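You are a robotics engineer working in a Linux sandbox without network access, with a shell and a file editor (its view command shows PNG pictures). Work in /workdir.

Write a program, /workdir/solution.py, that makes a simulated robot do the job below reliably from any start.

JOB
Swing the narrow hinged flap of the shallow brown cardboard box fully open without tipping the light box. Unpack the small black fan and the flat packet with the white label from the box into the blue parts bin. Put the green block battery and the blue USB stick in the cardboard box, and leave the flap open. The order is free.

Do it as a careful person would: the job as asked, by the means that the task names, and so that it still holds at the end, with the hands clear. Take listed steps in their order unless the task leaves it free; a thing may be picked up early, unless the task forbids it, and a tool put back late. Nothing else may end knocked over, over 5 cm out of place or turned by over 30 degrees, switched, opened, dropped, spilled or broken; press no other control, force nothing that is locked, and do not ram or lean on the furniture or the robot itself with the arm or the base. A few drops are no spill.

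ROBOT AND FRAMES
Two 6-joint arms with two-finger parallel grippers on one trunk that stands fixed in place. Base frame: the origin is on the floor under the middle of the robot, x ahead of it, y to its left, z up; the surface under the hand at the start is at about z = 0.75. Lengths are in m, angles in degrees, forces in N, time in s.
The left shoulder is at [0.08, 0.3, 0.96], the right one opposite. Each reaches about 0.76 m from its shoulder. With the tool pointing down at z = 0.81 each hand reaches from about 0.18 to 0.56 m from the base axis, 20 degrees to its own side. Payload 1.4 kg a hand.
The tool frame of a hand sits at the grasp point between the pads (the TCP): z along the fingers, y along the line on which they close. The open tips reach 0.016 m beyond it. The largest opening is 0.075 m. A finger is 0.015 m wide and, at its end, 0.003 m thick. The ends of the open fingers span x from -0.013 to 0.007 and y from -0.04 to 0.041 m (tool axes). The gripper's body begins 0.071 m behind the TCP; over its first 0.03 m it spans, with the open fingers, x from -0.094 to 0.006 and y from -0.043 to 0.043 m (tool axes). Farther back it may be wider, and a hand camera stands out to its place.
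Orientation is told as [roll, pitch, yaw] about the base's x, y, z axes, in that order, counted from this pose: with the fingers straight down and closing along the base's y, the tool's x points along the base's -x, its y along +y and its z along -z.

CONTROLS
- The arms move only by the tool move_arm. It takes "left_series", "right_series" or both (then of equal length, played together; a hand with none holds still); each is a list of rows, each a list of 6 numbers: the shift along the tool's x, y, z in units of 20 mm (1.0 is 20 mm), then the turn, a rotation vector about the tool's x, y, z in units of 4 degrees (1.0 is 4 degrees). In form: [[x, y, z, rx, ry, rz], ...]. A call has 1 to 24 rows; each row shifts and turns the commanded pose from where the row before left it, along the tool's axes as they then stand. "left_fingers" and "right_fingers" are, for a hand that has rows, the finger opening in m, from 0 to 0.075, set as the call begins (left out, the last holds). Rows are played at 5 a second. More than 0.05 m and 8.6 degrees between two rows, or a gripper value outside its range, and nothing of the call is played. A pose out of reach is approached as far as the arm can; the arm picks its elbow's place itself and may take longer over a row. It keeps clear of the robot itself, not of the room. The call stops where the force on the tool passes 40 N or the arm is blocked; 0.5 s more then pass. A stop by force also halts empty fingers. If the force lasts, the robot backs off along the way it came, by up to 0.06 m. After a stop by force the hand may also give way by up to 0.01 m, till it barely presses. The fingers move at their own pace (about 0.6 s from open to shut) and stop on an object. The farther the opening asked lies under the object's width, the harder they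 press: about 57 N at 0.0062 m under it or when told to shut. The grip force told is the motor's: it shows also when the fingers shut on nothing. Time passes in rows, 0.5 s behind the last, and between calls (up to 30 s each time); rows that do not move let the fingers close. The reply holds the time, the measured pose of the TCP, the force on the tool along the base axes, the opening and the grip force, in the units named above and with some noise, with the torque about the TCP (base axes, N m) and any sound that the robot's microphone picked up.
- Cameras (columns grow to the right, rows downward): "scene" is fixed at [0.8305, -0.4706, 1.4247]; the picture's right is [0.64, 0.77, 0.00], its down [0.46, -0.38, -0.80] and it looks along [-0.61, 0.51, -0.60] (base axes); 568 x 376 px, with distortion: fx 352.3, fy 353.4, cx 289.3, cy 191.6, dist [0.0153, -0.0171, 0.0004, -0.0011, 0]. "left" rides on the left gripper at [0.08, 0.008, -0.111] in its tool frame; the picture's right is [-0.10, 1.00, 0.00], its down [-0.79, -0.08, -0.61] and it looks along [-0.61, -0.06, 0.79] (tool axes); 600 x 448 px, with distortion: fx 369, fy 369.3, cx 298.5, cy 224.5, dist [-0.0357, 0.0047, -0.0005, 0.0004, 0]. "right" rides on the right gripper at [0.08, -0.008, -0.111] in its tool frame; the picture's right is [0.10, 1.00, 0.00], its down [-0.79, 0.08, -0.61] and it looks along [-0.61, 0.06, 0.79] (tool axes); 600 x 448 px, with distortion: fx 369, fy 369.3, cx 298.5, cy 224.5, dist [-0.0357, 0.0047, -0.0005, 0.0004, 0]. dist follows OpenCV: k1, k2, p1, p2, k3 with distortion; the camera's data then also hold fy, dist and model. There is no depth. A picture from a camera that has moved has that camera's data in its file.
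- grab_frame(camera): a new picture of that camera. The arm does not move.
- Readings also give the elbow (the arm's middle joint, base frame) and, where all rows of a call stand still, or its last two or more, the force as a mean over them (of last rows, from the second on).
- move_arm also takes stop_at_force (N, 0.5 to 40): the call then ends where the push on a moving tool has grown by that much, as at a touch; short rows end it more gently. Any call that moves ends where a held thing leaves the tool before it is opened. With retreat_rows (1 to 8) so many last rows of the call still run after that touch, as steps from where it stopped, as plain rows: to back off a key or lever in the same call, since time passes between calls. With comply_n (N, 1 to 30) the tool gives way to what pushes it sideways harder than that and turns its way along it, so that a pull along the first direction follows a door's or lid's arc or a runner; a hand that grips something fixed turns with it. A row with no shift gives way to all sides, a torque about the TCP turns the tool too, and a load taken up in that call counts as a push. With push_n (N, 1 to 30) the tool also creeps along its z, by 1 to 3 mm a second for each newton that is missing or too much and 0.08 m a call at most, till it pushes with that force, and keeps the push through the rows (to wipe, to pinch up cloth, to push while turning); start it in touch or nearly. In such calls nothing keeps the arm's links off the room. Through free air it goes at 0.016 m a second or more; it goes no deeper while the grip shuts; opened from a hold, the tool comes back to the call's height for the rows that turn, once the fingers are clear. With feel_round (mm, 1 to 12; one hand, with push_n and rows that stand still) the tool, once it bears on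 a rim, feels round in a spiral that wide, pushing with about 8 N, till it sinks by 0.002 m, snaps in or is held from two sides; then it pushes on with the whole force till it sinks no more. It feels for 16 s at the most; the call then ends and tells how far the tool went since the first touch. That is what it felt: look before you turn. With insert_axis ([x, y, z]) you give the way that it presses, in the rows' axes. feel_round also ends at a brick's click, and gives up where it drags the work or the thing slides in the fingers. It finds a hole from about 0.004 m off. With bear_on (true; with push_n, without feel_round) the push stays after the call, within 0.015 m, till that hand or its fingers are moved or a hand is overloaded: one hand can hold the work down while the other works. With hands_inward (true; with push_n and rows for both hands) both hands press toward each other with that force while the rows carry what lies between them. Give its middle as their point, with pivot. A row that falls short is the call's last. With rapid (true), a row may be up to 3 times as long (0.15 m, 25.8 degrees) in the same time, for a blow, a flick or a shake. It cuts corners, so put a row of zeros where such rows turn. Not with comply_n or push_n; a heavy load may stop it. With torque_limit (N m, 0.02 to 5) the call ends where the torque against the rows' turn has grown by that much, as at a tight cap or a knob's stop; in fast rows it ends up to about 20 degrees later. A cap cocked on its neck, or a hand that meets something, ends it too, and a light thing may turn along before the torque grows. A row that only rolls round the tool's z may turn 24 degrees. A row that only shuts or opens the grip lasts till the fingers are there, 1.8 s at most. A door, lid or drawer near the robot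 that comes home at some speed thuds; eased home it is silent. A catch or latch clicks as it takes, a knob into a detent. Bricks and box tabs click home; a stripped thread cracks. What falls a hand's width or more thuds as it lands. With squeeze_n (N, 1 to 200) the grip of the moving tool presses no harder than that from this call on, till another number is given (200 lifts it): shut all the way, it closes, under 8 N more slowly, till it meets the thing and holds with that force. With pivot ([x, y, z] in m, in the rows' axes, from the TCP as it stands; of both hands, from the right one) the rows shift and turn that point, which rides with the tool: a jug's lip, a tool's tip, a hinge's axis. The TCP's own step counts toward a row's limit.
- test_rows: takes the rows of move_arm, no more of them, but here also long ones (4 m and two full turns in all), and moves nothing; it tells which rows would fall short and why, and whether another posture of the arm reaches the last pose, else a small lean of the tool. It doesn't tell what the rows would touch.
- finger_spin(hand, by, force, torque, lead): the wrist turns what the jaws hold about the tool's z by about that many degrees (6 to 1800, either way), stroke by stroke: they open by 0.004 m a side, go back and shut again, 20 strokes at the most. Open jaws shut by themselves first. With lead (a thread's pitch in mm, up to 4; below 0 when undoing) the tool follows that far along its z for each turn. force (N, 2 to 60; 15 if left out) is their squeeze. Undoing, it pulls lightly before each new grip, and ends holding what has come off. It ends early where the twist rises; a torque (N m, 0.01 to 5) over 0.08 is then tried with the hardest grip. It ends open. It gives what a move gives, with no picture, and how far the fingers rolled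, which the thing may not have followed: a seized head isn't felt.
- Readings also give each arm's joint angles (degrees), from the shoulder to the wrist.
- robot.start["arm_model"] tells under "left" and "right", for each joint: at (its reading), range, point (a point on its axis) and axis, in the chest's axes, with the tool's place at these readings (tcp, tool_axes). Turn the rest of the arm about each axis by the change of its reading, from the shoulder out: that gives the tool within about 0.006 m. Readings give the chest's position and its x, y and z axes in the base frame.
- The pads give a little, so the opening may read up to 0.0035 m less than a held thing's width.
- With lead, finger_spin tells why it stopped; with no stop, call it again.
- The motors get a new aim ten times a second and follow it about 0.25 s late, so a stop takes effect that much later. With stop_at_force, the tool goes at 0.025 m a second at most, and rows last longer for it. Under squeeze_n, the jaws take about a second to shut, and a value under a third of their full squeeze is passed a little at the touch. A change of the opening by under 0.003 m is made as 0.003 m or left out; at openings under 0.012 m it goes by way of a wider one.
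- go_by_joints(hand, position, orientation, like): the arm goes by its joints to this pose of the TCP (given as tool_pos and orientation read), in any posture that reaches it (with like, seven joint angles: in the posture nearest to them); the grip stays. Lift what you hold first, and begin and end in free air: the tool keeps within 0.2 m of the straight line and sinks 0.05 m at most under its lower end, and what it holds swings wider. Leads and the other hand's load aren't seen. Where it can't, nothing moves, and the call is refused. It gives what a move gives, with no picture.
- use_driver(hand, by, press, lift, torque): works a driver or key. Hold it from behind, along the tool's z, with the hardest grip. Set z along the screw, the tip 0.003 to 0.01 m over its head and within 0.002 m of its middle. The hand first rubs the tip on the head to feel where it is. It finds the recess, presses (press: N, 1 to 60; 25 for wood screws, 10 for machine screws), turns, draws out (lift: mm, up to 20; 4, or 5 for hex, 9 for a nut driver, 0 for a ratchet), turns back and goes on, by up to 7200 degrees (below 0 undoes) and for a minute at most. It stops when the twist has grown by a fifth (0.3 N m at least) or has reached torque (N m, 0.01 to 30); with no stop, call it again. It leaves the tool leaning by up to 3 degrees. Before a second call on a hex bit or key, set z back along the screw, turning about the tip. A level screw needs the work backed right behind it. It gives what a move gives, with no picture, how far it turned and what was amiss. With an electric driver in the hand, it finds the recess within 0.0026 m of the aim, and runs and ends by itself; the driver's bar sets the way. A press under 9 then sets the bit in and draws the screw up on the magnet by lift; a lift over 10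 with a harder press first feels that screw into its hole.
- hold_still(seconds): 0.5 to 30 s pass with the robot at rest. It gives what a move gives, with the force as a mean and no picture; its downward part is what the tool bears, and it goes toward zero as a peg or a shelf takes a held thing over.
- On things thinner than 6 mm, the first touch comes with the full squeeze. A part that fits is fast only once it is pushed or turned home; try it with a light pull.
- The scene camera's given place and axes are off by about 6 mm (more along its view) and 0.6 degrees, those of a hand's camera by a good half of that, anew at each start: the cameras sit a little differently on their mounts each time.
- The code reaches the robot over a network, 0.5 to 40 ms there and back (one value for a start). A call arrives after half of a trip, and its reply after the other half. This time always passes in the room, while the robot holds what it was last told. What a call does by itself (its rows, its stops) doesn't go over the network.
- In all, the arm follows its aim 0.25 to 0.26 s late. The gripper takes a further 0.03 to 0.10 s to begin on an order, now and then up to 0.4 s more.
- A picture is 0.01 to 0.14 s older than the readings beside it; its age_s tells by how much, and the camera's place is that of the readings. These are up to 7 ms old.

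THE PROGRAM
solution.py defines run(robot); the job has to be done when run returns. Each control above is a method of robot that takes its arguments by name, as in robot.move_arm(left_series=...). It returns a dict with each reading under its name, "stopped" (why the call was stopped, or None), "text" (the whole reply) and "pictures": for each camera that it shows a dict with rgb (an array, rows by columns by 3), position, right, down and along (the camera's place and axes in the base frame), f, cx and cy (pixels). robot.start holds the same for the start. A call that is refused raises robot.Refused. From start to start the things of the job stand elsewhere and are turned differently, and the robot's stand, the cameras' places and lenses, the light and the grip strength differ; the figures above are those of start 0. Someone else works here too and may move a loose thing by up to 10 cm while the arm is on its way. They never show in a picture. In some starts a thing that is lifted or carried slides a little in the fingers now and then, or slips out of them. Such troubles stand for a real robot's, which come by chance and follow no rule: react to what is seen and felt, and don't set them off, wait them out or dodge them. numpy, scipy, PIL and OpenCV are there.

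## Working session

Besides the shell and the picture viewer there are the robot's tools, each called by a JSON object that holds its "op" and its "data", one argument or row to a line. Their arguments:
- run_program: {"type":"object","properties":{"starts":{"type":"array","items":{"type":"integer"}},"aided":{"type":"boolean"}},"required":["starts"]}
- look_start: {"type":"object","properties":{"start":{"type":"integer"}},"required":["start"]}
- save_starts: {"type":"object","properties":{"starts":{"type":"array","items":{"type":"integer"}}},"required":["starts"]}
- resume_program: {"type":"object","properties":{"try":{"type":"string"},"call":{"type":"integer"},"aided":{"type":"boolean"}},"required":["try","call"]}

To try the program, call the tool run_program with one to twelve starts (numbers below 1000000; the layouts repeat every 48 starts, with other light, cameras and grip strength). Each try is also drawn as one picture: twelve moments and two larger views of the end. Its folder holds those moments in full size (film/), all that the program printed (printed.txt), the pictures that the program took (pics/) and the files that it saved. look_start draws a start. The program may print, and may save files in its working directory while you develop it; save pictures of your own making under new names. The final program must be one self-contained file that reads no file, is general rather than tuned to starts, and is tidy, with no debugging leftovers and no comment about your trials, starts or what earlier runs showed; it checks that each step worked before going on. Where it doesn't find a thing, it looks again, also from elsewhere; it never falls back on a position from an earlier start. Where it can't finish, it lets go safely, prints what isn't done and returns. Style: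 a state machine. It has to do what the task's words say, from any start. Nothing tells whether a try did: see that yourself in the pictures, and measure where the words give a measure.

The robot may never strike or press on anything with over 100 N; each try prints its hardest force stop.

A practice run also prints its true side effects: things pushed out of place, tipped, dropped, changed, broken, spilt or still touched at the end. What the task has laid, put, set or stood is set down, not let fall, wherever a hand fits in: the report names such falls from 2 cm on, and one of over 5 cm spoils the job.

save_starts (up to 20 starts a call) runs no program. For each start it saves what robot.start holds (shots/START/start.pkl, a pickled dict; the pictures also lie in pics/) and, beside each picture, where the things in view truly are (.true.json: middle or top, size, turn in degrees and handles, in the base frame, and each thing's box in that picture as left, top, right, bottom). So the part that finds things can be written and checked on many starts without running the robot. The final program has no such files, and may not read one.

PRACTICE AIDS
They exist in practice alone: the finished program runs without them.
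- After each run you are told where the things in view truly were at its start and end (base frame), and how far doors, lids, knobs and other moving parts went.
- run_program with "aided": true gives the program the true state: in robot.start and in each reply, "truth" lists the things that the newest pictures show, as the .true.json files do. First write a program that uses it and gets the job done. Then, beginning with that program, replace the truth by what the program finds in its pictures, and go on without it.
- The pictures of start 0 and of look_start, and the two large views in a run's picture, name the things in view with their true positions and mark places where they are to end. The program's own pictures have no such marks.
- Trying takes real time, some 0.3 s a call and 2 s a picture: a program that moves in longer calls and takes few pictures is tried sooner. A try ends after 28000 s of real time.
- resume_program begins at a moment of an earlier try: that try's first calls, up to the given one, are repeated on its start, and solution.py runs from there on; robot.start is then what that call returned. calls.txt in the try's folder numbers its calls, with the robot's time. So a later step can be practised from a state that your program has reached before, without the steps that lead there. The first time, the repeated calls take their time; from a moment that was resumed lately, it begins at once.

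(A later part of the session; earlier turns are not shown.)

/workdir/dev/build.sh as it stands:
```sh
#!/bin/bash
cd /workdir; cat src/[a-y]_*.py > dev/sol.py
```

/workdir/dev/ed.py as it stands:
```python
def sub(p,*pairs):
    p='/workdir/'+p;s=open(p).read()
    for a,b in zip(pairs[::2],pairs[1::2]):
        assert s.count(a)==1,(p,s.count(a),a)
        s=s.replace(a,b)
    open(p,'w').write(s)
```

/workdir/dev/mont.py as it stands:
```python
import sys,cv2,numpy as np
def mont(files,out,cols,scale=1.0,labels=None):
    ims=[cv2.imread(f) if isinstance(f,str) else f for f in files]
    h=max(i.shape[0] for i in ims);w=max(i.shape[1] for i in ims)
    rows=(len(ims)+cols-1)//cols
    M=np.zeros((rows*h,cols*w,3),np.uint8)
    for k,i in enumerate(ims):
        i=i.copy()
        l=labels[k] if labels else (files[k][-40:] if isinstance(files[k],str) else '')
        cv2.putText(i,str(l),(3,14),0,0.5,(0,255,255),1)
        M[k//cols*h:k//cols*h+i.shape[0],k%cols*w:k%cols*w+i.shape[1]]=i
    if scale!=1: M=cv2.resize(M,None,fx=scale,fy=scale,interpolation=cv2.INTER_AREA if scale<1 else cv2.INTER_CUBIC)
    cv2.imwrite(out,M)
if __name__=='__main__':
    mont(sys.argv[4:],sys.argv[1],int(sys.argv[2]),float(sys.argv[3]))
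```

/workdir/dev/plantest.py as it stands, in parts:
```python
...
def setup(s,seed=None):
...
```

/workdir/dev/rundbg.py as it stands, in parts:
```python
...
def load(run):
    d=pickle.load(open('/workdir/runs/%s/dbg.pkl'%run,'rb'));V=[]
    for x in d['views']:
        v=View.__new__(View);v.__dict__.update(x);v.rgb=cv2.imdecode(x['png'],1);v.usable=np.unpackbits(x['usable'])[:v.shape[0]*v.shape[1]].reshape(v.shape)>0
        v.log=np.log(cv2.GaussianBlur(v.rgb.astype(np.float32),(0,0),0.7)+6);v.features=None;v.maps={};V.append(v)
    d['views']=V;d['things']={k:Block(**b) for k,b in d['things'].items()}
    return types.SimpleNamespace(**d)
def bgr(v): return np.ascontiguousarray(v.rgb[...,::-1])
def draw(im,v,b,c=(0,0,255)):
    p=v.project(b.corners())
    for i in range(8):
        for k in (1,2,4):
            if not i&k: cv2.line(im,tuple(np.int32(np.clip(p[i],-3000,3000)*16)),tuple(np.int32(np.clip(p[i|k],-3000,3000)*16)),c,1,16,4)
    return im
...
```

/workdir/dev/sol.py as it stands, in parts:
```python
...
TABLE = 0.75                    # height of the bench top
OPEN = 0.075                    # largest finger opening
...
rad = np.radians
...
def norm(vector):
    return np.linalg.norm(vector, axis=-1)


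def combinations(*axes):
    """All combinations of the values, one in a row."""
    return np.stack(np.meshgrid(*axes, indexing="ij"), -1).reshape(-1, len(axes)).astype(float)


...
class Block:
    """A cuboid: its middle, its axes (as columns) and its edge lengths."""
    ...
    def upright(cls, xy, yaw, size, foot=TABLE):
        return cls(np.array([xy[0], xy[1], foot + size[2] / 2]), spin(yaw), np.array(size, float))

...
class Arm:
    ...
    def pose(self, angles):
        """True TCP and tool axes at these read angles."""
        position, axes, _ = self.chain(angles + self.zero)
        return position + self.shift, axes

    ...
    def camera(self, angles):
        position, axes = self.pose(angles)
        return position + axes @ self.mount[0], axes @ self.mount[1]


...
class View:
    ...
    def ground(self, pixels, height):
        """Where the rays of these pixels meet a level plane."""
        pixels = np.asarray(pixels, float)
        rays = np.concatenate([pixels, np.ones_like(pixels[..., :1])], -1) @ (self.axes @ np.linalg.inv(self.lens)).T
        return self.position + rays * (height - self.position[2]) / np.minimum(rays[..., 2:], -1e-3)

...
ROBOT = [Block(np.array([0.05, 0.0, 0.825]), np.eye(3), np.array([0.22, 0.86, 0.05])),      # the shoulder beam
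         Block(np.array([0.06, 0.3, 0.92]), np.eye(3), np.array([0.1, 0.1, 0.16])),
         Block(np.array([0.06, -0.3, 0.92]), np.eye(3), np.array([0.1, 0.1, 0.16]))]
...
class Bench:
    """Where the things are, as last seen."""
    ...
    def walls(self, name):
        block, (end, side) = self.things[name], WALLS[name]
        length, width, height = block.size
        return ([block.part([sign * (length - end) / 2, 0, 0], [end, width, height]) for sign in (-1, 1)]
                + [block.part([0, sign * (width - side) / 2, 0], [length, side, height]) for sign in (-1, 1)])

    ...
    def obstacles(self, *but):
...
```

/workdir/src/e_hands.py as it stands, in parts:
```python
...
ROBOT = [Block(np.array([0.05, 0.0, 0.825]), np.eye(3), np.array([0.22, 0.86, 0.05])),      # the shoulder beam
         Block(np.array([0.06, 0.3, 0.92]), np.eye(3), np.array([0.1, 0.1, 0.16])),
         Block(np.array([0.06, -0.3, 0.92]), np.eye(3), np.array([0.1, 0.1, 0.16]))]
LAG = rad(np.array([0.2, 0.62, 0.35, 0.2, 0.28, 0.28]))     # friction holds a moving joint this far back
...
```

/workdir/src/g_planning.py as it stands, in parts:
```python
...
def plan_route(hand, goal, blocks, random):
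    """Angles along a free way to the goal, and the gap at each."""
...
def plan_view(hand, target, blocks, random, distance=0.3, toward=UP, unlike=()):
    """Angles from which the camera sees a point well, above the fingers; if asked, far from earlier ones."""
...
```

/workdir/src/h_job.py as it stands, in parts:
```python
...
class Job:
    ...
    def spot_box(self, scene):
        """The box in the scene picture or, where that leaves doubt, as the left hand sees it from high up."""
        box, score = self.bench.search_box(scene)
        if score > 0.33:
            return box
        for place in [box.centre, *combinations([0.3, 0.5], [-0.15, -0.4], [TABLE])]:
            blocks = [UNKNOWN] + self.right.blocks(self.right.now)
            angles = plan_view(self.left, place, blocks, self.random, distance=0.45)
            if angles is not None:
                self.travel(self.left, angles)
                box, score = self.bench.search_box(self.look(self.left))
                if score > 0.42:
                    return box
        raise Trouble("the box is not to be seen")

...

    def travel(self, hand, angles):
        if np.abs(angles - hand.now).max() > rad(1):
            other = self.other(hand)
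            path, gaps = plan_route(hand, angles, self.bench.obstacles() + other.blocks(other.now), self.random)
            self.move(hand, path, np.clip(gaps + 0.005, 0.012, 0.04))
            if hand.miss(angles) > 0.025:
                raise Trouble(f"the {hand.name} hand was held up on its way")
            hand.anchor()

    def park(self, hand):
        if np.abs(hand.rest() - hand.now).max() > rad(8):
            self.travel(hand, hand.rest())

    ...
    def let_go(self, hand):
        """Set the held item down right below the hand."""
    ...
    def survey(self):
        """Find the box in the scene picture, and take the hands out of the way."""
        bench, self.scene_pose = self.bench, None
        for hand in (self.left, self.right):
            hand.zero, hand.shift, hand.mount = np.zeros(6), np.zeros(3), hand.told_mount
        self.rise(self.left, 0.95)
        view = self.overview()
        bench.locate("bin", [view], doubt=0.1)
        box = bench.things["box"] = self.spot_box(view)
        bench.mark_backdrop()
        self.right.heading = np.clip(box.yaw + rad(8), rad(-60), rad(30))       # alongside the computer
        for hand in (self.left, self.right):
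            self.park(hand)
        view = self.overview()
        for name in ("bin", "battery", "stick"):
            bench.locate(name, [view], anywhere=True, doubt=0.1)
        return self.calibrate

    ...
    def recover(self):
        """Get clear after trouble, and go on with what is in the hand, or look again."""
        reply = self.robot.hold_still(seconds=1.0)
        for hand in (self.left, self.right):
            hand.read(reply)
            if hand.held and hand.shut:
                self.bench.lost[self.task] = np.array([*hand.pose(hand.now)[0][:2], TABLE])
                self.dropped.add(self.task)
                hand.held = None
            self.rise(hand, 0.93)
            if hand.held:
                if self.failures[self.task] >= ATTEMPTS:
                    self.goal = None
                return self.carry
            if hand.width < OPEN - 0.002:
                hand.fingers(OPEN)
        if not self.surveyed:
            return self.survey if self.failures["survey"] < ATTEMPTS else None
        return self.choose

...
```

```bash
cd /workdir && export OMP_NUM_THREADS=1 && python - <<'E'
import sys;sys.path.insert(0,'dev')
from ed import sub
sub('src/h_job.py','''        for place in [box.centre, *combinations([0.3, 0.5], [-0.15, -0.4], [TABLE])]:
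            blocks = [UNKNOWN] + self.right.blocks(self.right.now)
            angles = plan_view(self.left, place, blocks, self.random, distance=0.45)
            if angles is not None:
                self.travel(self.left, angles)
''','''        unknown = Block.upright([0.4, -0.6], 0.0, [1.0, 0.8, 0.35])     # the side on which the computer stands
        blocks = [unknown] + self.bench.obstacles() + self.right.blocks(self.right.now)
        for place in [box.centre, *combinations([0.3, 0.5], [-0.15, -0.4], [TABLE])]:
            angles = plan_view(self.left, place, blocks, self.random, distance=0.45)
            if angles is not None:
                self.travel(self.left, angles, unknown)
''','''    def travel(self, hand, angles):
        if np.abs(angles - hand.now).max() > rad(1):
            other = self.other(hand)
            path, gaps = plan_route(hand, angles, self.bench.obstacles() + other.blocks(other.now), self.random)
''','''    def travel(self, hand, angles, *avoid):
        if np.abs(angles - hand.now).max() > rad(1):
            other = self.other(hand)
            blocks = [*self.bench.obstacles(), *other.blocks(other.now), *avoid]
            path, gaps = plan_route(hand, angles, blocks, self.random)
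''','''        bench, self.scene_pose = self.bench, None
''','''        bench = self.bench = Bench()
        self.scene_pose = None
''','''                if hand.held:
                    self.let_go(hand)
                self.park(hand)
''','''                if hand.held:
                    self.let_go(hand)
                if self.bench.backdrop:         # not knowing what stands where, it is safer to stay
                    self.park(hand)
''')
E
awk 'length>120{print FILENAME":"FNR": "length}' src/*.py; dev/build.sh; cat > /tmp/t.py <<'E'
import sys;sys.path.insert(0,'/workdir/dev')
from plantest import *
unknown = Block.upright([0.4, -0.6], 0.0, [1.0, 0.8, 0.35])
for s in (0,2,3,6,11,39,47):
    st,H,B=setup(s,s);o=[];r=np.random.default_rng(0);L,R=H['left'],H['right']
    L.now=L.aim=L.angles(L.pose(L.now)[0]*[1,1,0]+[0,0,0.95],L.pose(L.now)[1])
    blocks=[unknown]+B.walls('bin')+R.blocks(R.now)
    for place in [B.things['box'].centre, *combinations([0.3, 0.5], [-0.15, -0.4], [TABLE])]:
        a=plan_view(L,place,blocks,r,distance=0.45)
        if a is None: o.append('none');continue
        try:
            path,g=plan_route(L,a,blocks,r);c=L.camera(a)[0]-place;o.append('%s tilt %.0f gap %.0f'%((L.pose(a)[0]*100).round(),np.degrees(np.arccos(c[2]/norm(c))),1000*L.gaps(path,B.obstacles(),OPEN).min()));L.now=a
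        except Trouble as e: o.append(str(e))
    print(s,(B.things['box'].centre[:2]*100).round(),*o)
E
python /tmp/t.py
```

```text
0 [ 42. -18.] [ 38. -11. 104.] tilt 12 gap 60 [ 29.  -7. 103.] tilt 12 gap 60 none [ 40.  -8. 101.] tilt 25 gap 60 [ 53. -10.  98.] tilt 56 gap 60
2 [ 62. -18.] [ 53.   0. 107.] tilt 35 gap 60 [ 28. -10. 103.] tilt 10 gap 60 none [ 42.  -6. 102.] tilt 23 gap 60 [ 53. -10.  98.] tilt 56 gap 60
3 [ 24. -42.] [ 25. -10.  98.] tilt 61 gap 60 [ 28. -10. 103.] tilt 10 gap 60 none [ 40.  -8. 101.] tilt 25 gap 60 [ 53. -10.  98.] tilt 56 gap 60
6 [ 28. -45.] none [ 28. -10. 103.] tilt 10 gap 60 none [ 42.  -6. 102.] tilt 23 gap 60 [ 53. -10.  98.] tilt 56 gap 60
11 [62. -8.] [ 51.   4. 108.] tilt 27 gap 60 [ 25.  -1. 107.] tilt 25 gap 60 none [ 37.   0. 108.] tilt 30 gap 60 none
39 [ 52. -18.] [ 38.  -6. 106.] tilt 32 gap 59 [ 30.  -7. 103.] tilt 12 gap 60 none [ 40.  -8. 101.] tilt 25 gap 60 [ 53. -10.  98.] tilt 56 gap 60
47 [ 24. -42.] [ 25. -10.  98.] tilt 61 gap 60 [ 28. -10. 103.] tilt 10 gap 60 none [ 37.  -0. 108.] tilt 30 gap 60 [ 53. -10.  98.] tilt 56 gap 60
```

```bash
cd /workdir && export OMP_NUM_THREADS=1 && sed -i 's/distance=0.45)/distance=0.55)/; s/\[-0.15, -0.4\]/[-0.15, -0.35]/' /tmp/t.py && python /tmp/t.py;  sed -i 's/distance=0.55)/distance=0.62)/' /tmp/t.py && python /tmp/t.py
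```

```text
0 [ 42. -18.] [ 30.  -3. 112.] tilt 29 gap 60 [ 24.  -1. 110.] tilt 24 gap 60 [ 29.  -9. 108.] tilt 38 gap 60 [ 40.  -2. 111.] tilt 23 gap 60 [ 30. -10. 102.] tilt 53 gap 60
2 [ 62. -18.] [ 42.   7. 113.] tilt 41 gap 60 [ 30.   2. 109.] tilt 26 gap 60 [ 29.  -9. 108.] tilt 38 gap 60 [ 40.  -2. 111.] tilt 23 gap 60 [ 31. -11. 102.] tilt 53 gap 60
3 [ 24. -42.] [ 17. -17. 118.] tilt 31 gap 60 [ 24.  -1. 110.] tilt 24 gap 60 [ 28.  -9. 108.] tilt 38 gap 60 [ 36.  -7. 110.] tilt 25 gap 60 [ 31. -11. 102.] tilt 53 gap 60
6 [ 28. -45.] [ 27. -11. 104.] tilt 56 gap 60 [ 24.  -1. 110.] tilt 24 gap 60 [ 29.  -9. 108.] tilt 38 gap 60 [ 40.  -2. 111.] tilt 23 gap 60 [ 30. -11. 102.] tilt 53 gap 60
11 [62. -8.] [ 42.   0. 107.] tilt 32 gap 57 [ 23.   1. 110.] tilt 29 gap 60 [ 20.  -6. 113.] tilt 42 gap 60 [ 44.  -0. 109.] tilt 24 gap 60 [ 54.   5. 104.] tilt 56 gap 60
39 [ 52. -18.] [ 33.  -4. 115.] tilt 32 gap 60 [ 24.  -1. 110.] tilt 24 gap 60 [ 29.  -9. 108.] tilt 38 gap 60 [ 40.  -2. 111.] tilt 23 gap 60 [ 30. -10. 102.] tilt 53 gap 60
47 [ 24. -42.] [ 16. -17. 118.] tilt 31 gap 60 [ 24.  -1. 110.] tilt 24 gap 60 [ 29. -10. 108.] tilt 37 gap 60 [ 40.  -2. 111.] tilt 23 gap 60 [ 30. -10. 102.] tilt 53 gap 60
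0 [ 42. -18.] [ 21.  -2. 112.] tilt 38 gap 60 [ 11.  -4. 115.] tilt 31 gap 60 [ 12. -10. 114.] tilt 40 gap 60 [ 44.   2. 115.] tilt 24 gap 60 [ 41. -11. 110.] tilt 37 gap 60
2 [ 62. -18.] [ 39.  -9. 113.] tilt 30 gap 60 [ 28.  13. 113.] tilt 38 gap 60 [ 29.  -5. 113.] tilt 38 gap 60 [ 44.   2. 115.] tilt 24 gap 60 [ 40. -11. 110.] tilt 37 gap 60
3 [ 24. -42.] [ 22. -11. 107.] tilt 49 gap 60 [ 30.  10. 118.] tilt 31 gap 60 [ 29.  -5. 113.] tilt 38 gap 60 [ 37.  16. 115.] tilt 42 gap 60 [ 40. -11. 110.] tilt 37 gap 60
6 [ 28. -45.] [ 18. -10. 110.] tilt 52 gap 60 [ 30.  10. 118.] tilt 31 gap 60 [ 29.  -5. 113.] tilt 38 gap 60 [ 44.   2. 115.] tilt 24 gap 60 [ 40. -11. 110.] tilt 37 gap 60
11 [62. -8.] [ 39.   2. 112.] tilt 32 gap 60 [ 28.  13. 113.] tilt 38 gap 60 [ 29.  -5. 113.] tilt 37 gap 60 [ 26.   5. 112.] tilt 41 gap 60 [ 40.   2. 104.] tilt 57 gap 60
39 [ 52. -18.] [ 31.  -4. 113.] tilt 36 gap 60 [ 30.  10. 118.] tilt 31 gap 60 [ 29.  -5. 113.] tilt 38 gap 60 [ 44.   2. 115.] tilt 24 gap 60 [ 40. -11. 110.] tilt 37 gap 60
47 [ 24. -42.] [ 23. -11. 107.] tilt 49 gap 60 [ 29.  13. 113.] tilt 38 gap 60 [ 29.  -5. 114.] tilt 37 gap 60 [ 37.  16. 115.] tilt 42 gap 60 [ 41. -11. 110.] tilt 37 gap 60
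```

```bash
cd /workdir && export OMP_NUM_THREADS=1 && cat > /tmp/t2.py <<'E'
import sys;sys.path.insert(0,'/workdir/dev')
from rundbg import *
d=load('025_start71');v=d.views[27]
print(v.ground([[450,180],[437,178],[463,178]],0.85).round(3))
P=Block(np.array([0.0,0.0,1.2]),np.eye(3),np.array([0.06,0.06,0.7]))
im=bgr(v)
for b in ROBOT+[P]: draw(im,v,b,(0,255,0))
cv2.imwrite('/workdir/v/a.png',cv2.resize(im,None,fx=1.6,fy=1.6))
E
python /tmp/t2.py
```

```text
[[-0.05  -0.002  0.85 ]
 [-0.033 -0.023  0.85 ]
 [-0.08   0.007  0.85 ]]
```

View /workdir/v/a.png

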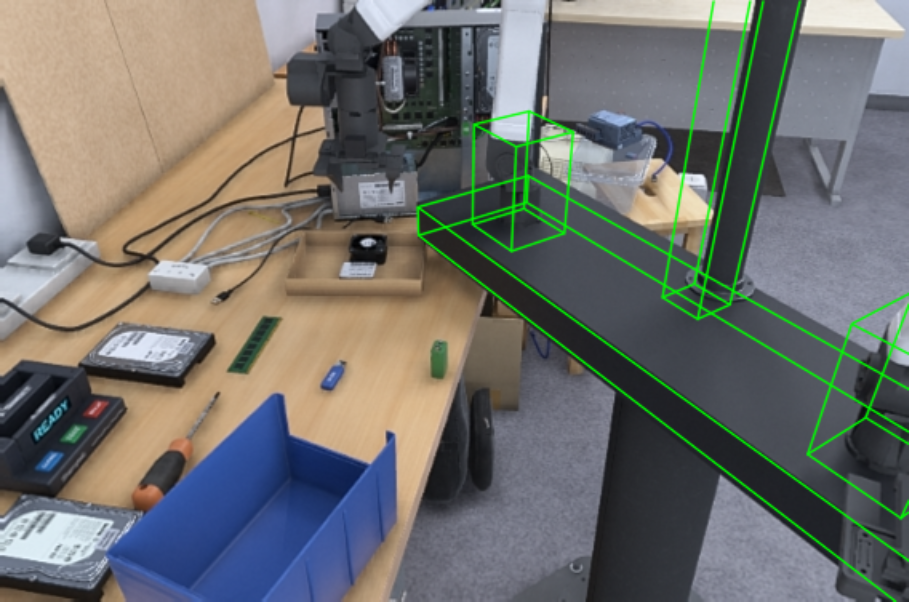

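```bash
cd /workdir && export OMP_NUM_THREADS=1 && python - <<'E'
import sys;sys.path.insert(0,'dev')
from ed import sub
sub('src/e_hands.py','''         Block(np.array([0.06, 0.3, 0.92]), np.eye(3), np.array([0.1, 0.1, 0.16])),
''','''         Block(np.array([-0.05, 0.0, 1.1]), np.eye(3), np.array([0.06, 0.06, 0.5])),        # the pole
         Block(np.array([0.06, 0.3, 0.92]), np.eye(3), np.array([0.1, 0.1, 0.16])),         # the shoulders
''')
sub('src/h_job.py','combinations([0.3, 0.5], [-0.15, -0.4], [TABLE])','combinations([0.3, 0.5], [-0.15, -0.35], [TABLE])','self.random, distance=0.45)','self.random, distance=0.55)')
E
sed -n 1,60p runs/025_start71/calls.txt | cut -c1-90 | sed -n '1,3p;30,50p'; grep -n "view" runs/025_start71/log.txt | sed -n 14,21p; cat dev/x_fault.py
```

```text
1 2.4 s move_arm
2 2.4 s grab_frame
3 14.7 s move_arm
30 87.7 s grab_frame
31 91.9 s move_arm
32 91.9 s grab_frame
33 96.9 s move_arm
34 102.0 s move_arm
35 102.0 s grab_frame
36 104.4 s move_arm
37 104.5 s grab_frame
38 107.2 s move_arm
39 107.2 s grab_frame
40 110.0 s move_arm
41 110.0 s grab_frame
42 114.4 s move_arm
43 118.8 s move_arm
44 118.8 s grab_frame
45 123.2 s move_arm
46 127.5 s move_arm
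47 127.5 s grab_frame
48 154.1 s move_arm
49 154.1 s grab_frame
50 157.6 s move_arm
44:  92/207 #32     view 13 left
47: 102/218 #35     view 14 left
49: 104/223 #37     view 15 left
51: 107/227 #39     view 16 left
53: 110/232 #41     view 17 left
56: 119/244 #44     view 18 left
59: 128/255 #47     view 19 scene
69: 154/334 #49     view 20 right

# fault injection, chosen by the bin's place
_plan_drag=plan_drag
_F={}
def _mode(s):
    if 'm' not in _F:
        b=_truth['blue parts bin']['centre'];key=(round(b[0],3),round(b[1],3))
        _F['m']={(0.436,0.192):'stick',(0.356,0.288):'packet',(0.361,0.231):'survey',(0.4,0.159):'letgo',(0.428,0.178):'packet2'}.get(key,'');_p('MODE',_F['m'])
    return _F['m']
_sb=Bench.search_box
def _sb2(s,v):
    r=_sb(s,v)
    if _mode(s)=='survey' and v.camera=='scene': return r[0],0.0
    return r
Bench.search_box=_sb2
_pp=Job.plan_place
def _pp2(s):
    if _mode(s)=='letgo': raise Trouble('injected: no room')
    return _pp(s)
Job.plan_place=_pp2
_ch=Job.choose
def _ch2(s):
    m=_mode(s);r=_ch(s);B=s.bench
    if m=='letgo' and s.task=='flap': B.flap=FLAP_OPEN;s.failures.update(flap=9,fan=9,packet=9);B.flap=FLAP_SHUT;return _ch(s)
    if m=='survey' and s.task!='flap': return None
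    if m in('stick','packet','packet2') and s.task!='flap' and not _F.get('done'):
        _F['done']=1;k=m.rstrip('2');s.task=k;it=B.things[k]
        if k=='stick':
            b=B.things['bin'];l=b.local(it.centre);q=np.clip(l,-b.size/2,b.size/2);tg=b.world(q+(l-q)*[1,1,0]/norm((l-q)[:2])*0.04)
        else: tg=B.things['box'].world([0.06,0.039,0] if m=='packet' else [-0.062,0.039,0])
        global DRAG,spots
        keep=DRAG,spots,Bench.container;DRAG=0.2
        spots=lambda *a:(tg[None,:2],None,np.zeros(1));Bench.container=lambda s,p:None
        P=[_plan_drag(h,B,k,s.other(h)) for h in(s.right,s.left)]
        DRAG,spots,Bench.container=keep
        global plan_drag
        plan_drag=lambda h,*a:P[h is s.left];_p('FORCED DRAG to',_f(tg*1000),[x[1] for x in P])
        s.failures.update({n:9 for n in ITEMS if n!=k})
        try: s.drag()
        finally: plan_drag=_plan_drag
        return s.approach
    return r
Job.choose=_ch2
```

```bash
cd /workdir && ls && ls src dev && wc -l src/*.py && cat dev/mk.sh dev/build.sh && cat dev/x_glance.py
```

```text
__pycache__
dev
pics
runs
shots
solution.py
src
src_bak_1130
src_bak_1340
src_bak_1540
src_bak_1700
start0
v
dev:
__pycache__
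binshape.py
boxtest.py
build.sh
calchk.py
calreg.py
calrep.py
caltest.py
calz.py
camerr.py
colstat.py
crop.py
debug.py
ed.py
farbin.py
findtest.py
firstbox.py
fitkin.py
gview.py
handtest.py
lag.py
lagfit.py
layout.py
lib0.py
mapshow.py
memtest.py
mk.sh
mont.py
moves.py
odd.py
plantest.py
reachtest.py
recal.py
reliefshow.py
rundbg.py
runsum.sh
scores.py
sfm.py
shape.py
sol.py
summ.py
summ2.py
t1.py
t2.py
t3.py
tips.py
woodtest.py
x_fault.py
x_flap.py
x_glance.py
x_lag.py

src:
a_geometry.py
b_view.py
c_calibration.py
d_finding.py
e_hands.py
f_bench.py
g_planning.py
h_job.py
   195 src/a_geometry.py
    96 src/b_view.py
   239 src/c_calibration.py
   227 src/d_finding.py
   158 src/e_hands.py
   162 src/f_bench.py
   334 src/g_planning.py
   529 src/h_job.py
  1940 total
#!/bin/bash
cd /workdir; dev/build.sh
if [ "$1" = final ]; then cp dev/sol.py solution.py; else cat dev/sol.py dev/debug.py $1 > solution.py; fi
python -m py_compile solution.py && wc -l solution.py
#!/bin/bash
cd /workdir; cat src/[a-y]_*.py > dev/sol.py


_sb=Bench.search_box
def _sb2(s,v):
    b,sc=_sb(s,v);t=_truth.get(_N['box'])
    _p('  first box',v.camera,'%.2f'%sc,_f(b.centre*1000),'yaw %.0f'%np.degrees(b.yaw),_f((b.centre-t['centre'])*1000) if t else '')
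    return b,(sc if v.camera!='scene' else 0.1)
Bench.search_box=_sb2
```

```bash
cd /workdir && cat src/h_job.py
```

```text
# ---------------------------------------------------------------- the job

SQUEEZE = 30            # N, on an item
WALL_SQUEEZE = 15       # N, on the box's wall
ATTEMPTS = 5            # failures allowed for each part of the job
MOST_STATES = 150       # the job ends after so many steps, whatever happens
RELAY = 8.0             # the cost of handing an item over by way of the bench
LIFTS = {0.0: 0.0, 0.014: 11.0, 0.028: 17.0}        # the cost of letting an item go this far above the floor


class Job:
    """The state machine: each state is a method that returns the next one."""

    def __init__(self, robot):
        self.robot = robot
        self.troubles = Trouble, robot.Refused, ValueError, cv2.error       # the last two: a fit without a solution
        self.left, self.right = Hand(robot, "left"), Hand(robot, "right")
        self.bench = Bench()
        self.random = np.random.default_rng(0)
        self.tones = {"scene": [], "left": [], "right": []}
        self.scene_pose = None
        self.first_box = None           # where the box stood before the hands touched it
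        self.surveyed = False
        self.failures = dict.fromkeys(["survey", "flap", *ITEMS], 0)
        self.relays = dict.fromkeys(ITEMS, 0)
        self.dropped = set()            # items that fell, and have not been set down since
        self.task = "survey"
        self.grasp = self.goal = self.lift = self.release = None
        self.hidden = False             # the item is in its place, but the hand cannot see it on its way down
        self.shifts = self.inspections = 0

    def run(self):
        state = self.survey
        for _ in range(MOST_STATES):
            try:
                state = state()
            except self.troubles as trouble:
                print(f"{self.task}: {trouble}")
                self.failures[self.task] += 1
                state = self.recover if self.failures[self.task] < 2 * ATTEMPTS else None
            if state is None:
                break
        self.leave()

    # ------------------------------------------------------------ looking

    def toned(self, view):
        """Give a view the bench's colour, as its camera has seen it so far."""
        tones, wood = self.tones[view.camera], woody(view) & view.usable
        if wood.mean() > 0.03:
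            tones.append(np.median(view.log[wood], 0))
        view.bench = np.median(tones or [np.log([190, 155, 115])], 0).astype(np.float32)
        return view

    def overview(self):
        view = View(self.robot.grab_frame(camera="scene")["pictures"]["scene"], "scene")
        view.position, view.axes = self.scene_pose or view.told
        for hand in (self.left, self.right):
            for block in hand.blocks(hand.now, margin=0):
                view.usable &= ~view.silhouette(block.corners())
        return self.toned(view)

    def look(self, hand):
        return self.toned(hand.picture())

    def look_at(self, point, hand=None, **wishes):
        """A picture of a point by this hand, or by the nearest that can; None if there is no such view."""
        for hand in [hand] if hand else sorted((self.left, self.right), key=lambda one: norm(one.base - point)):
            other = self.other(hand)
            angles = plan_view(hand, point, self.bench.obstacles() + other.blocks(other.rest()), self.random, **wishes)
            if angles is not None:
                self.park(other)
                self.travel(hand, angles)
                return self.look(hand)
        return None

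    def watch(self, *but):
        """A picture by the scene camera, in which to notice whether something has been moved meanwhile."""
        view = self.overview()
        for name in sorted(set(self.bench.things) - set(but)):
            self.bench.notice_move(name, [view])
        return view

    def find(self, name):
        """Look for a thing where it was, where the scene camera sees it, and then all over the bench."""
        bench = self.bench
        view = name in bench.things and self.look_at(bench.things[name].centre)
        if view and bench.locate(name, [view]):
            return
        bench.lose(name)
        for hand in (self.left, self.right):
            self.park(hand)
        places = [bench.lost[name]] if name in bench.lost else []
        places.append(bench.search(name, [self.overview()], None)[0].centre)
        places += [bench.things[other].centre for other in WALLS if other in bench.things]
        places += list(combinations([0.33, 0.5], [-0.35, -0.17, 0.0, 0.17, 0.35], [TABLE]))
        for place in places:
            view = self.look_at(place)
            if view and bench.locate(name, [view], doubt=-0.1):
                return
        raise Trouble(f"the {name} is nowhere to be seen")

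    def spot_box(self, scene):
        """The box in the scene picture or, where that leaves doubt, as the left hand sees it from high up."""
        box, score = self.bench.search_box(scene)
        if score > 0.33:
            return box
        unknown = Block.upright([0.4, -0.6], 0.0, [1.0, 0.8, 0.35])     # the side on which the computer stands
        blocks = [unknown] + self.bench.obstacles() + self.right.blocks(self.right.now)
        for place in [box.centre, *combinations([0.3, 0.5], [-0.15, -0.35], [TABLE])]:
            angles = plan_view(self.left, place, blocks, self.random, distance=0.55)
            if angles is not None:
                self.travel(self.left, angles, unknown)
                box, score = self.bench.search_box(self.look(self.left))
                if score > 0.42:
                    return box
        raise Trouble("the box is not to be seen")

    # ------------------------------------------------------------ moving

    def other(self, hand):
        return self.left if hand is self.right else self.right

    def move(self, hand, path, step=0.04, **options):
        stopped = hand.follow(path, step, **options)
        if stopped:
            raise Trouble(f"the {hand.name} hand was stopped: {stopped}")

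    def travel(self, hand, angles, *avoid):
        if np.abs(angles - hand.now).max() > rad(1):
            other = self.other(hand)
            blocks = [*self.bench.obstacles(), *other.blocks(other.now), *avoid]
            path, gaps = plan_route(hand, angles, blocks, self.random)
            self.move(hand, path, np.clip(gaps + 0.005, 0.012, 0.04))
            if hand.miss(angles) > 0.025:
                raise Trouble(f"the {hand.name} hand was held up on its way")
            hand.anchor()

    def park(self, hand):
        if np.abs(hand.rest() - hand.now).max() > rad(8):
            self.travel(hand, hand.rest())

    def rise(self, hand, height):
        """Straight up to this height."""
        position, axes = hand.pose(hand.now)
        if position[2] < height:
            way = np.linspace(position, [*position[:2], height], 8)[1:]
            path = hand.leaning(way, np.array([axes] * len(way)))
            hand.follow(path[hand.slack(path) > 0], 0.015)

    def lower(self, hand, path):
        """The last steps down to a hold. The arm is soft, so what is in the way holds it up: tells by how much."""
        hand.anchor()
        self.move(hand, path[LOW:0:-1], 0.008)
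        if hand.above(path[1]) < 0.009:
            self.move(hand, path[:1], 0.003)
        return hand.above(path[0])

    def press(self, hand, angles):
        """If the hand hangs a little above these angles, go down again by as much."""
        if 0.002 < hand.above(angles) < 0.009:
            hand.anchor(1.0)
            self.move(hand, [angles], 0.003)

    def let_go(self, hand):
        """Set the held item down right below the hand."""
        position, axes = hand.pose(hand.now)
        drop = (position + hand.held.corners() @ axes.T)[:, 2].min() - TABLE
        for way in np.linspace(position, position - drop * UP, int(drop / 0.02) + 2)[1:]:
            angles = hand.leaning(way, axes)
            if hand.slack(angles) < 0 or hand.follow([angles], 0.005) or hand.above(angles) > 0.009:
                break
        hand.fingers(min(OPEN, hand.width + 0.012))
        hand.held = None
        self.rise(hand, position[2])

    # ------------------------------------------------------------ states

    def survey(self):
        """Find the box in the scene picture, and take the hands out of the way."""
        bench = self.bench = Bench()
        self.scene_pose = None
        for hand in (self.left, self.right):
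            hand.zero, hand.shift, hand.mount = np.zeros(6), np.zeros(3), hand.told_mount
        self.rise(self.left, 0.95)
        view = self.overview()
        bench.locate("bin", [view], doubt=0.1)
        box = bench.things["box"] = self.spot_box(view)
        bench.mark_backdrop()
        self.right.heading = np.clip(box.yaw + rad(8), rad(-60), rad(30))       # alongside the computer
        for hand in (self.left, self.right):
            self.park(hand)
        view = self.overview()
        for name in ("bin", "battery", "stick"):
            bench.locate(name, [view], anywhere=True, doubt=0.1)
        return self.calibrate

    def calibrate(self):
        """Look over the bench from many postures, and learn from that where the hands truly are."""
        bench, hands = self.bench, (self.right, self.left)
        box = bench.things["box"]
        between = box.world([0, 0.19, -0.015])
        bin_, battery, stick = (bench.things[name].centre if name in bench.things else between
                                for name in ("bin", "battery", "stick"))
        sights = ([box.centre, between, box.centre, battery, bin_, stick, box.centre, box.centre],
                  [bin_, between, bin_, stick, bin_, battery, between])
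        views = []
        for hand, points in zip(hands, sights):
            for point in points:
                unlike = [view.angles for view in views if view.camera == hand.name]
                distance = 0.36 if point is bin_ else 0.31
                out = (point - hand.base) * [1, 1, 0]
                point = point - out * max(0, 1 - 0.52 / norm(out))
                views += filter(None, [self.look_at(point, hand, distance=distance, unlike=unlike)])
            self.park(hand)
        scene = self.overview()
        for hand in hands:
            seat_camera(hand, [view for view in views if view.camera == hand.name])
        if not Calibration(hands, [scene] + views).run(box):
            raise Trouble("the pictures do not agree")
        self.scene_pose = scene.position, scene.axes
        box, score = find_box([view for view in views if view.camera == "right"], box.centre)
        if score < SURE["box"]:
            raise Trouble("the box is not where the scene picture showed it")
        moved = norm(box.centre - bench.things["box"].centre) > 0.04
        bench.things["box"] = self.first_box = box
        if not moved:
            bench.mark_backdrop()
        for name in ("bin", "packet", "battery", "stick"):
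            if not bench.locate(name, views, anywhere=True):
                bench.lose(name)
        bench.locate_covered_fan([view for view in views if view.camera == "right"])
        for view in views:
            bench.note_clutter(view)
        self.surveyed = True
        return self.choose

    def undone(self):
        return (["flap"] if self.bench.flap_shut() else []) + [name for name in ITEMS if not self.bench.stowed(name)]

    def open_tasks(self):
        """What is still worth trying. An item that fell into its container is taken up and set down, too."""
        tasks = [task for task in sorted(self.dropped) + self.undone() if self.failures[task] < ATTEMPTS]
        return [task for task in tasks if task != "fan" or not self.bench.flap_shut()]

    def choose(self):
        """Take up the first open task, the flap before all; one that has failed twice lets the others go ahead."""
        tasks = self.open_tasks()
        if not tasks:
            return self.inspect
        if "flap" in tasks:
            self.task = "flap"
            return self.open_flap
        self.task = min(tasks, key=lambda name: (name in self.bench.things, self.failures[name] // 2))
        return self.approach if self.task in self.bench.things else self.seek

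    def seek(self):
        """Nothing is taken up while an item is unaccounted for, since it may lie in the way."""
        self.find(self.task)
        return self.choose

    def look_at_flap(self, tilt):
        """A picture of the box from above, tilted by this much to face the hinge."""
        box = self.bench.things["box"]
        return self.look_at(box.world(HINGE / 2), self.right, toward=box.axes @ [0, np.sin(tilt), np.cos(tilt)])

    def see_box(self):
        """A picture from above in which the box has been located."""
        for _ in range(3):
            view = self.look_at_flap(rad(-4))
            if view and self.bench.locate("box", [view]):
                return view
            self.park(self.right)
            self.bench.locate("box", [self.overview()], anywhere=True)
        raise Trouble("the box is not to be seen")

    def open_flap(self):
        """Slip the shut fingertips under the flap's edge, and take it round the hinge to its stop."""
        bench, hand = self.bench, self.right
        view = self.see_box()
        bench.locate("packet", [view])
        bench.locate_covered_fan([view])
        if self.box_is_cramped():
            return self.shift_box
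        path, _ = plan_flap(hand, bench, self.left)
        if path is None:
            raise Trouble("the flap is out of reach")
        hand.fingers(0.0, squeeze_n=SQUEEZE)
        self.travel(hand, path[0])
        if bench.notice_move("box", [self.look(hand), self.overview()]):
            raise Trouble("the box has been moved")
        self.move(hand, path[1:3], 0.015)
        hand.anchor()
        for steps in (path[2:4], path[4:5]):
            self.move(hand, steps, 0.005)
            if hand.miss(steps[-1]) > 0.009:
                raise Trouble("the fingers met something under the flap")
        self.move(hand, path[5:18], 0.007)
        self.press(hand, path[17])
        self.move(hand, path[18:], 0.02)
        bench.flap = FLAP_OPEN
        hand.fingers(OPEN)
        return self.check_flap

    def box_is_cramped(self):
        return self.shifts < 5 and not clear_of_robot(self.bench, [self.bench.things["box"]], 0.004)[0]

    def shift_box(self):
        """The box lies partly under the robot's own beam: take it by its front wall and slide it a little."""
        bench, hand = self.bench, self.right
        self.shifts += 1
        before, after = plan_shift(hand, bench, self.first_box, self.left)
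        hand.fingers(before.opening)
        self.travel(hand, before.path[-1])
        if bench.notice_move("box", [self.look(hand)]):
            raise Trouble("the box has been moved")
        self.move(hand, before.path[:LOW - 1:-1], 0.015)
        if self.lower(hand, before.path) > 0.009:
            raise Trouble("the fingers met something on the way down")
        hand.fingers(0.0, squeeze_n=WALL_SQUEEZE)
        if not hand.shut:
            self.move(hand, after.path[:1], 0.004)
            bench.slide_box(after.item)
        hand.fingers(after.opening)
        self.rise(hand, 0.88)
        hand.fingers(OPEN)
        return self.open_flap if bench.flap_shut() else self.check_flap

    def check_flap(self):
        bench, before = self.bench, self.bench.things["box"]
        views = list(filter(None, [self.see_box(), self.look_at_flap(rad(35))]))
        stayed = norm(bench.things["box"].centre - before.centre) < MOVED
        bench.flap = flap_angle(views, bench.things["box"], 0.75 * stayed)
        if bench.flap_shut():
            raise Trouble(f"it stands at {np.degrees(bench.flap):.0f} degrees")
        for name in ("fan", "packet"):
            if not bench.stowed(name) and not bench.locate(name, views):
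                bench.lose(name)
        return self.shift_box if self.box_is_cramped() else self.choose

    def plan(self):
        """Settle which hand takes the item, how, and whether to its container or to the other hand; if any can."""
        name, options = self.task, []
        ways = [(extra, GOALS[name], lift) for lift, extra in LIFTS.items()]
        ways.append((RELAY * (1 + 2 * self.relays[name]), None, 0.0))
        for extra, goal, lift in sorted(ways, key=lambda way: way[0]):
            for hand in (self.right, self.left):
                if min([option[0] for option in options], default=np.inf) > extra + 2:
                    grasp, cost = plan_transfer(hand, self.bench, name, goal, self.other(hand), lift)
                    options.append((cost + extra, grasp, goal, lift))
        _, self.grasp, self.goal, self.lift = min(options, key=lambda option: option[0])
        return bool(self.grasp and (self.goal or self.relays[name] < 3 and not self.bench.stowed(name)))

    def correct_grasp(self, doubt):
        """Look at the item and fit the grasp to it; False if it has been moved, or is gone."""
        name, old, bench = self.task, self.grasp, self.bench
        view = self.look(old.hand)
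        if not bench.locate(name, [view], doubt=doubt) and not self.hidden:
            self.rise(old.hand, 0.93)
            self.find(name)
            self.hidden = norm(bench.things[name].centre - old.item.centre) < MOVED
            return False
        bench.note_clutter(view)
        grasps = plan_grasps(old.hand, bench, name, self.other(old.hand))
        self.grasp = min(grasps, key=lambda new: new.cost + 25 * norm(new.path[0] - old.path[0]), default=old)
        return bool(grasps) and norm(self.grasp.path[0] - old.path[0]) < rad(15) and norm(
            self.grasp.item.centre - old.item.centre) < 0.02

    def approach(self):
        """Bring a hand over the item, looking from above and again from close by."""
        if GOALS[self.task] not in self.bench.things:
            self.find(GOALS[self.task])
        self.hidden = False
        for _ in range(4):
            if self.task not in self.open_tasks():
                return self.choose
            for hand in (self.left, self.right):
                self.rise(hand, 0.87)
            if not self.plan():
                self.dropped.discard(self.task)
                return self.choose if self.bench.stowed(self.task) else self.drag
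            hand = self.grasp.hand
            self.park(self.other(hand))
            hand.fingers(self.grasp.opening)
            self.travel(hand, self.grasp.path[-1])
            self.watch(self.task)
            if self.correct_grasp(0.0):
                self.move(hand, self.grasp.path[:LOW - 1:-1], 0.02, **{f"{hand.name}_fingers": self.grasp.opening})
                if self.correct_grasp(0.1):
                    return self.pick
        raise Trouble("it does not stay where it was seen")

    def drag(self):
        """No hand can take the item where it lies: set the shut fingertips on it, and draw it into the open."""
        bench, name = self.bench, self.task
        holds, _ = min((plan_drag(hand, bench, name, self.other(hand)) for hand in (self.right, self.left)),
                       key=lambda option: option[1])
        if holds is None:
            bench.lose(name)
            raise Trouble("no hand reaches it")
        before, after = holds
        hand = before.hand
        self.park(self.other(hand))
        hand.fingers(0.0, squeeze_n=SQUEEZE)
        self.travel(hand, before.path[-1])
        self.move(hand, before.path[:LOW - 1:-1], 0.015)
        if self.lower(hand, before.path) > 0.012:
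            raise Trouble("the fingers met something on the way down")
        self.move(hand, after.path[:1], 0.004)
        self.move(hand, after.path[1:], 0.015)
        hand.fingers(OPEN)
        self.failures[name] += 1
        self.find(name)
        return self.approach

    def pick(self):
        grasp, hand = self.grasp, self.grasp.hand
        self.lower(hand, grasp.path)
        self.press(hand, grasp.path[0])
        if hand.above(grasp.path[0]) > 0.007:
            raise Trouble("the fingers met something on the way down")
        hand.fingers(0.0, squeeze_n=SQUEEZE)
        if not -0.007 < hand.width - np.abs(grasp.held.axes[1]) @ grasp.held.size < 0.005:
            hand.fingers(grasp.opening)
            raise Trouble("the fingers missed it")
        position, axes = hand.pose(hand.now)
        hand.held = replace(grasp.held, centre=axes.T @ (grasp.item.centre - position) * [1, 0, 1])
        del self.bench.things[self.task]
        self.move(hand, grasp.path[1:], 0.015)
        return self.carry

    def plan_place(self):
        """Settle where the held item goes: if its container has no room for this hold, onto the bench."""
        hand, body = self.grasp.hand, self.grasp.item.size
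        if hand.shut:
            raise Trouble("it slipped out of the fingers")
        lifts = [lift for lift in LIFTS if lift >= self.lift] if self.lift and self.goal else [0.0]
        for goal, lift in dict.fromkeys([(self.goal, lift) for lift in lifts] + [(None, 0.0)]):
            release = plan_release(hand, self.bench, self.task, body, hand.held, goal, self.other(hand), lift)
            if release:
                self.goal, self.release = goal, release
                return
        raise Trouble("there is no room to set it down")

    def carry(self):
        """Bring the item over its place, and make sure of that place."""
        hand, bench = self.grasp.hand, self.bench
        self.plan_place()
        for _ in range(3):
            goal, before = self.goal, dict(bench.things)
            self.travel(hand, self.release.path[-1])
            scene, view = self.watch(), self.look(hand)
            if goal:
                bench.locate(goal, [view, scene])
            bench.note_clutter(view)
            self.plan_place()
            if self.goal == goal and (not goal or norm(bench.things[goal].centre - before[goal].centre) < MOVED):
                break
        return self.place

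    def place(self):
        release, hand, name = self.release, self.release.hand, self.task
        self.travel(hand, release.path[-1])
        self.move(hand, release.path[:LOW - 1:-1], 0.012)
        held_up = self.lower(hand, release.path)
        if hand.shut:
            raise Trouble("it slipped out of the fingers")
        if held_up > (0.032 if self.failures[name] else 0.022):     # if it has slid in the fingers, it touches early
            raise Trouble("it met something on the way down")
        hand.fingers(release.opening)
        hand.held = None
        self.bench.things[name] = release.item
        self.relays[name] += not self.goal
        self.dropped.discard(name)
        self.move(hand, release.path[1:], 0.015)
        hand.fingers(OPEN)
        view = self.look(hand)
        if self.goal:
            self.bench.notice_move(self.goal, [view, self.overview()])
        if not self.bench.locate(name, [view]):
            self.find(name)
        return self.approach

    def recover(self):
        """Get clear after trouble, and go on with what is in the hand, or look again."""
        reply = self.robot.hold_still(seconds=1.0)
        for hand in (self.left, self.right):
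            hand.read(reply)
            if hand.held and hand.shut:
                self.bench.lost[self.task] = np.array([*hand.pose(hand.now)[0][:2], TABLE])
                self.dropped.add(self.task)
                hand.held = None
            self.rise(hand, 0.93)
            if hand.held:
                if self.failures[self.task] >= ATTEMPTS:
                    self.goal = None
                return self.carry
            if hand.width < OPEN - 0.002:
                hand.fingers(OPEN)
        if not self.surveyed:
            return self.survey if self.failures["survey"] < ATTEMPTS else None
        return self.choose

    def inspect(self):
        """Look into both containers once more, and take up again whatever is amiss."""
        bench = self.bench
        self.inspections += 1
        for container in WALLS:
            view = container in bench.things and self.look_at(bench.things[container].centre)
            for name in [container] + [name for name in ITEMS if GOALS[name] == container]:
                if view and not bench.locate(name, [view]) and name in ITEMS:
                    bench.lose(name)
        return self.choose if self.open_tasks() and self.inspections < 4 else None

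    def leave(self):
        for hand in (self.left, self.right):
            try:
                if hand.held:
                    self.let_go(hand)
                if self.bench.backdrop:         # not knowing what stands where, it is safer to stay
                    self.park(hand)
            except self.troubles as trouble:
                print(f"the {hand.name} hand stays where it is: {trouble}")
        undone = self.undone()
        print("not done: " + ", ".join(undone) if undone else "done")


def run(robot):
    Job(robot).run()
```

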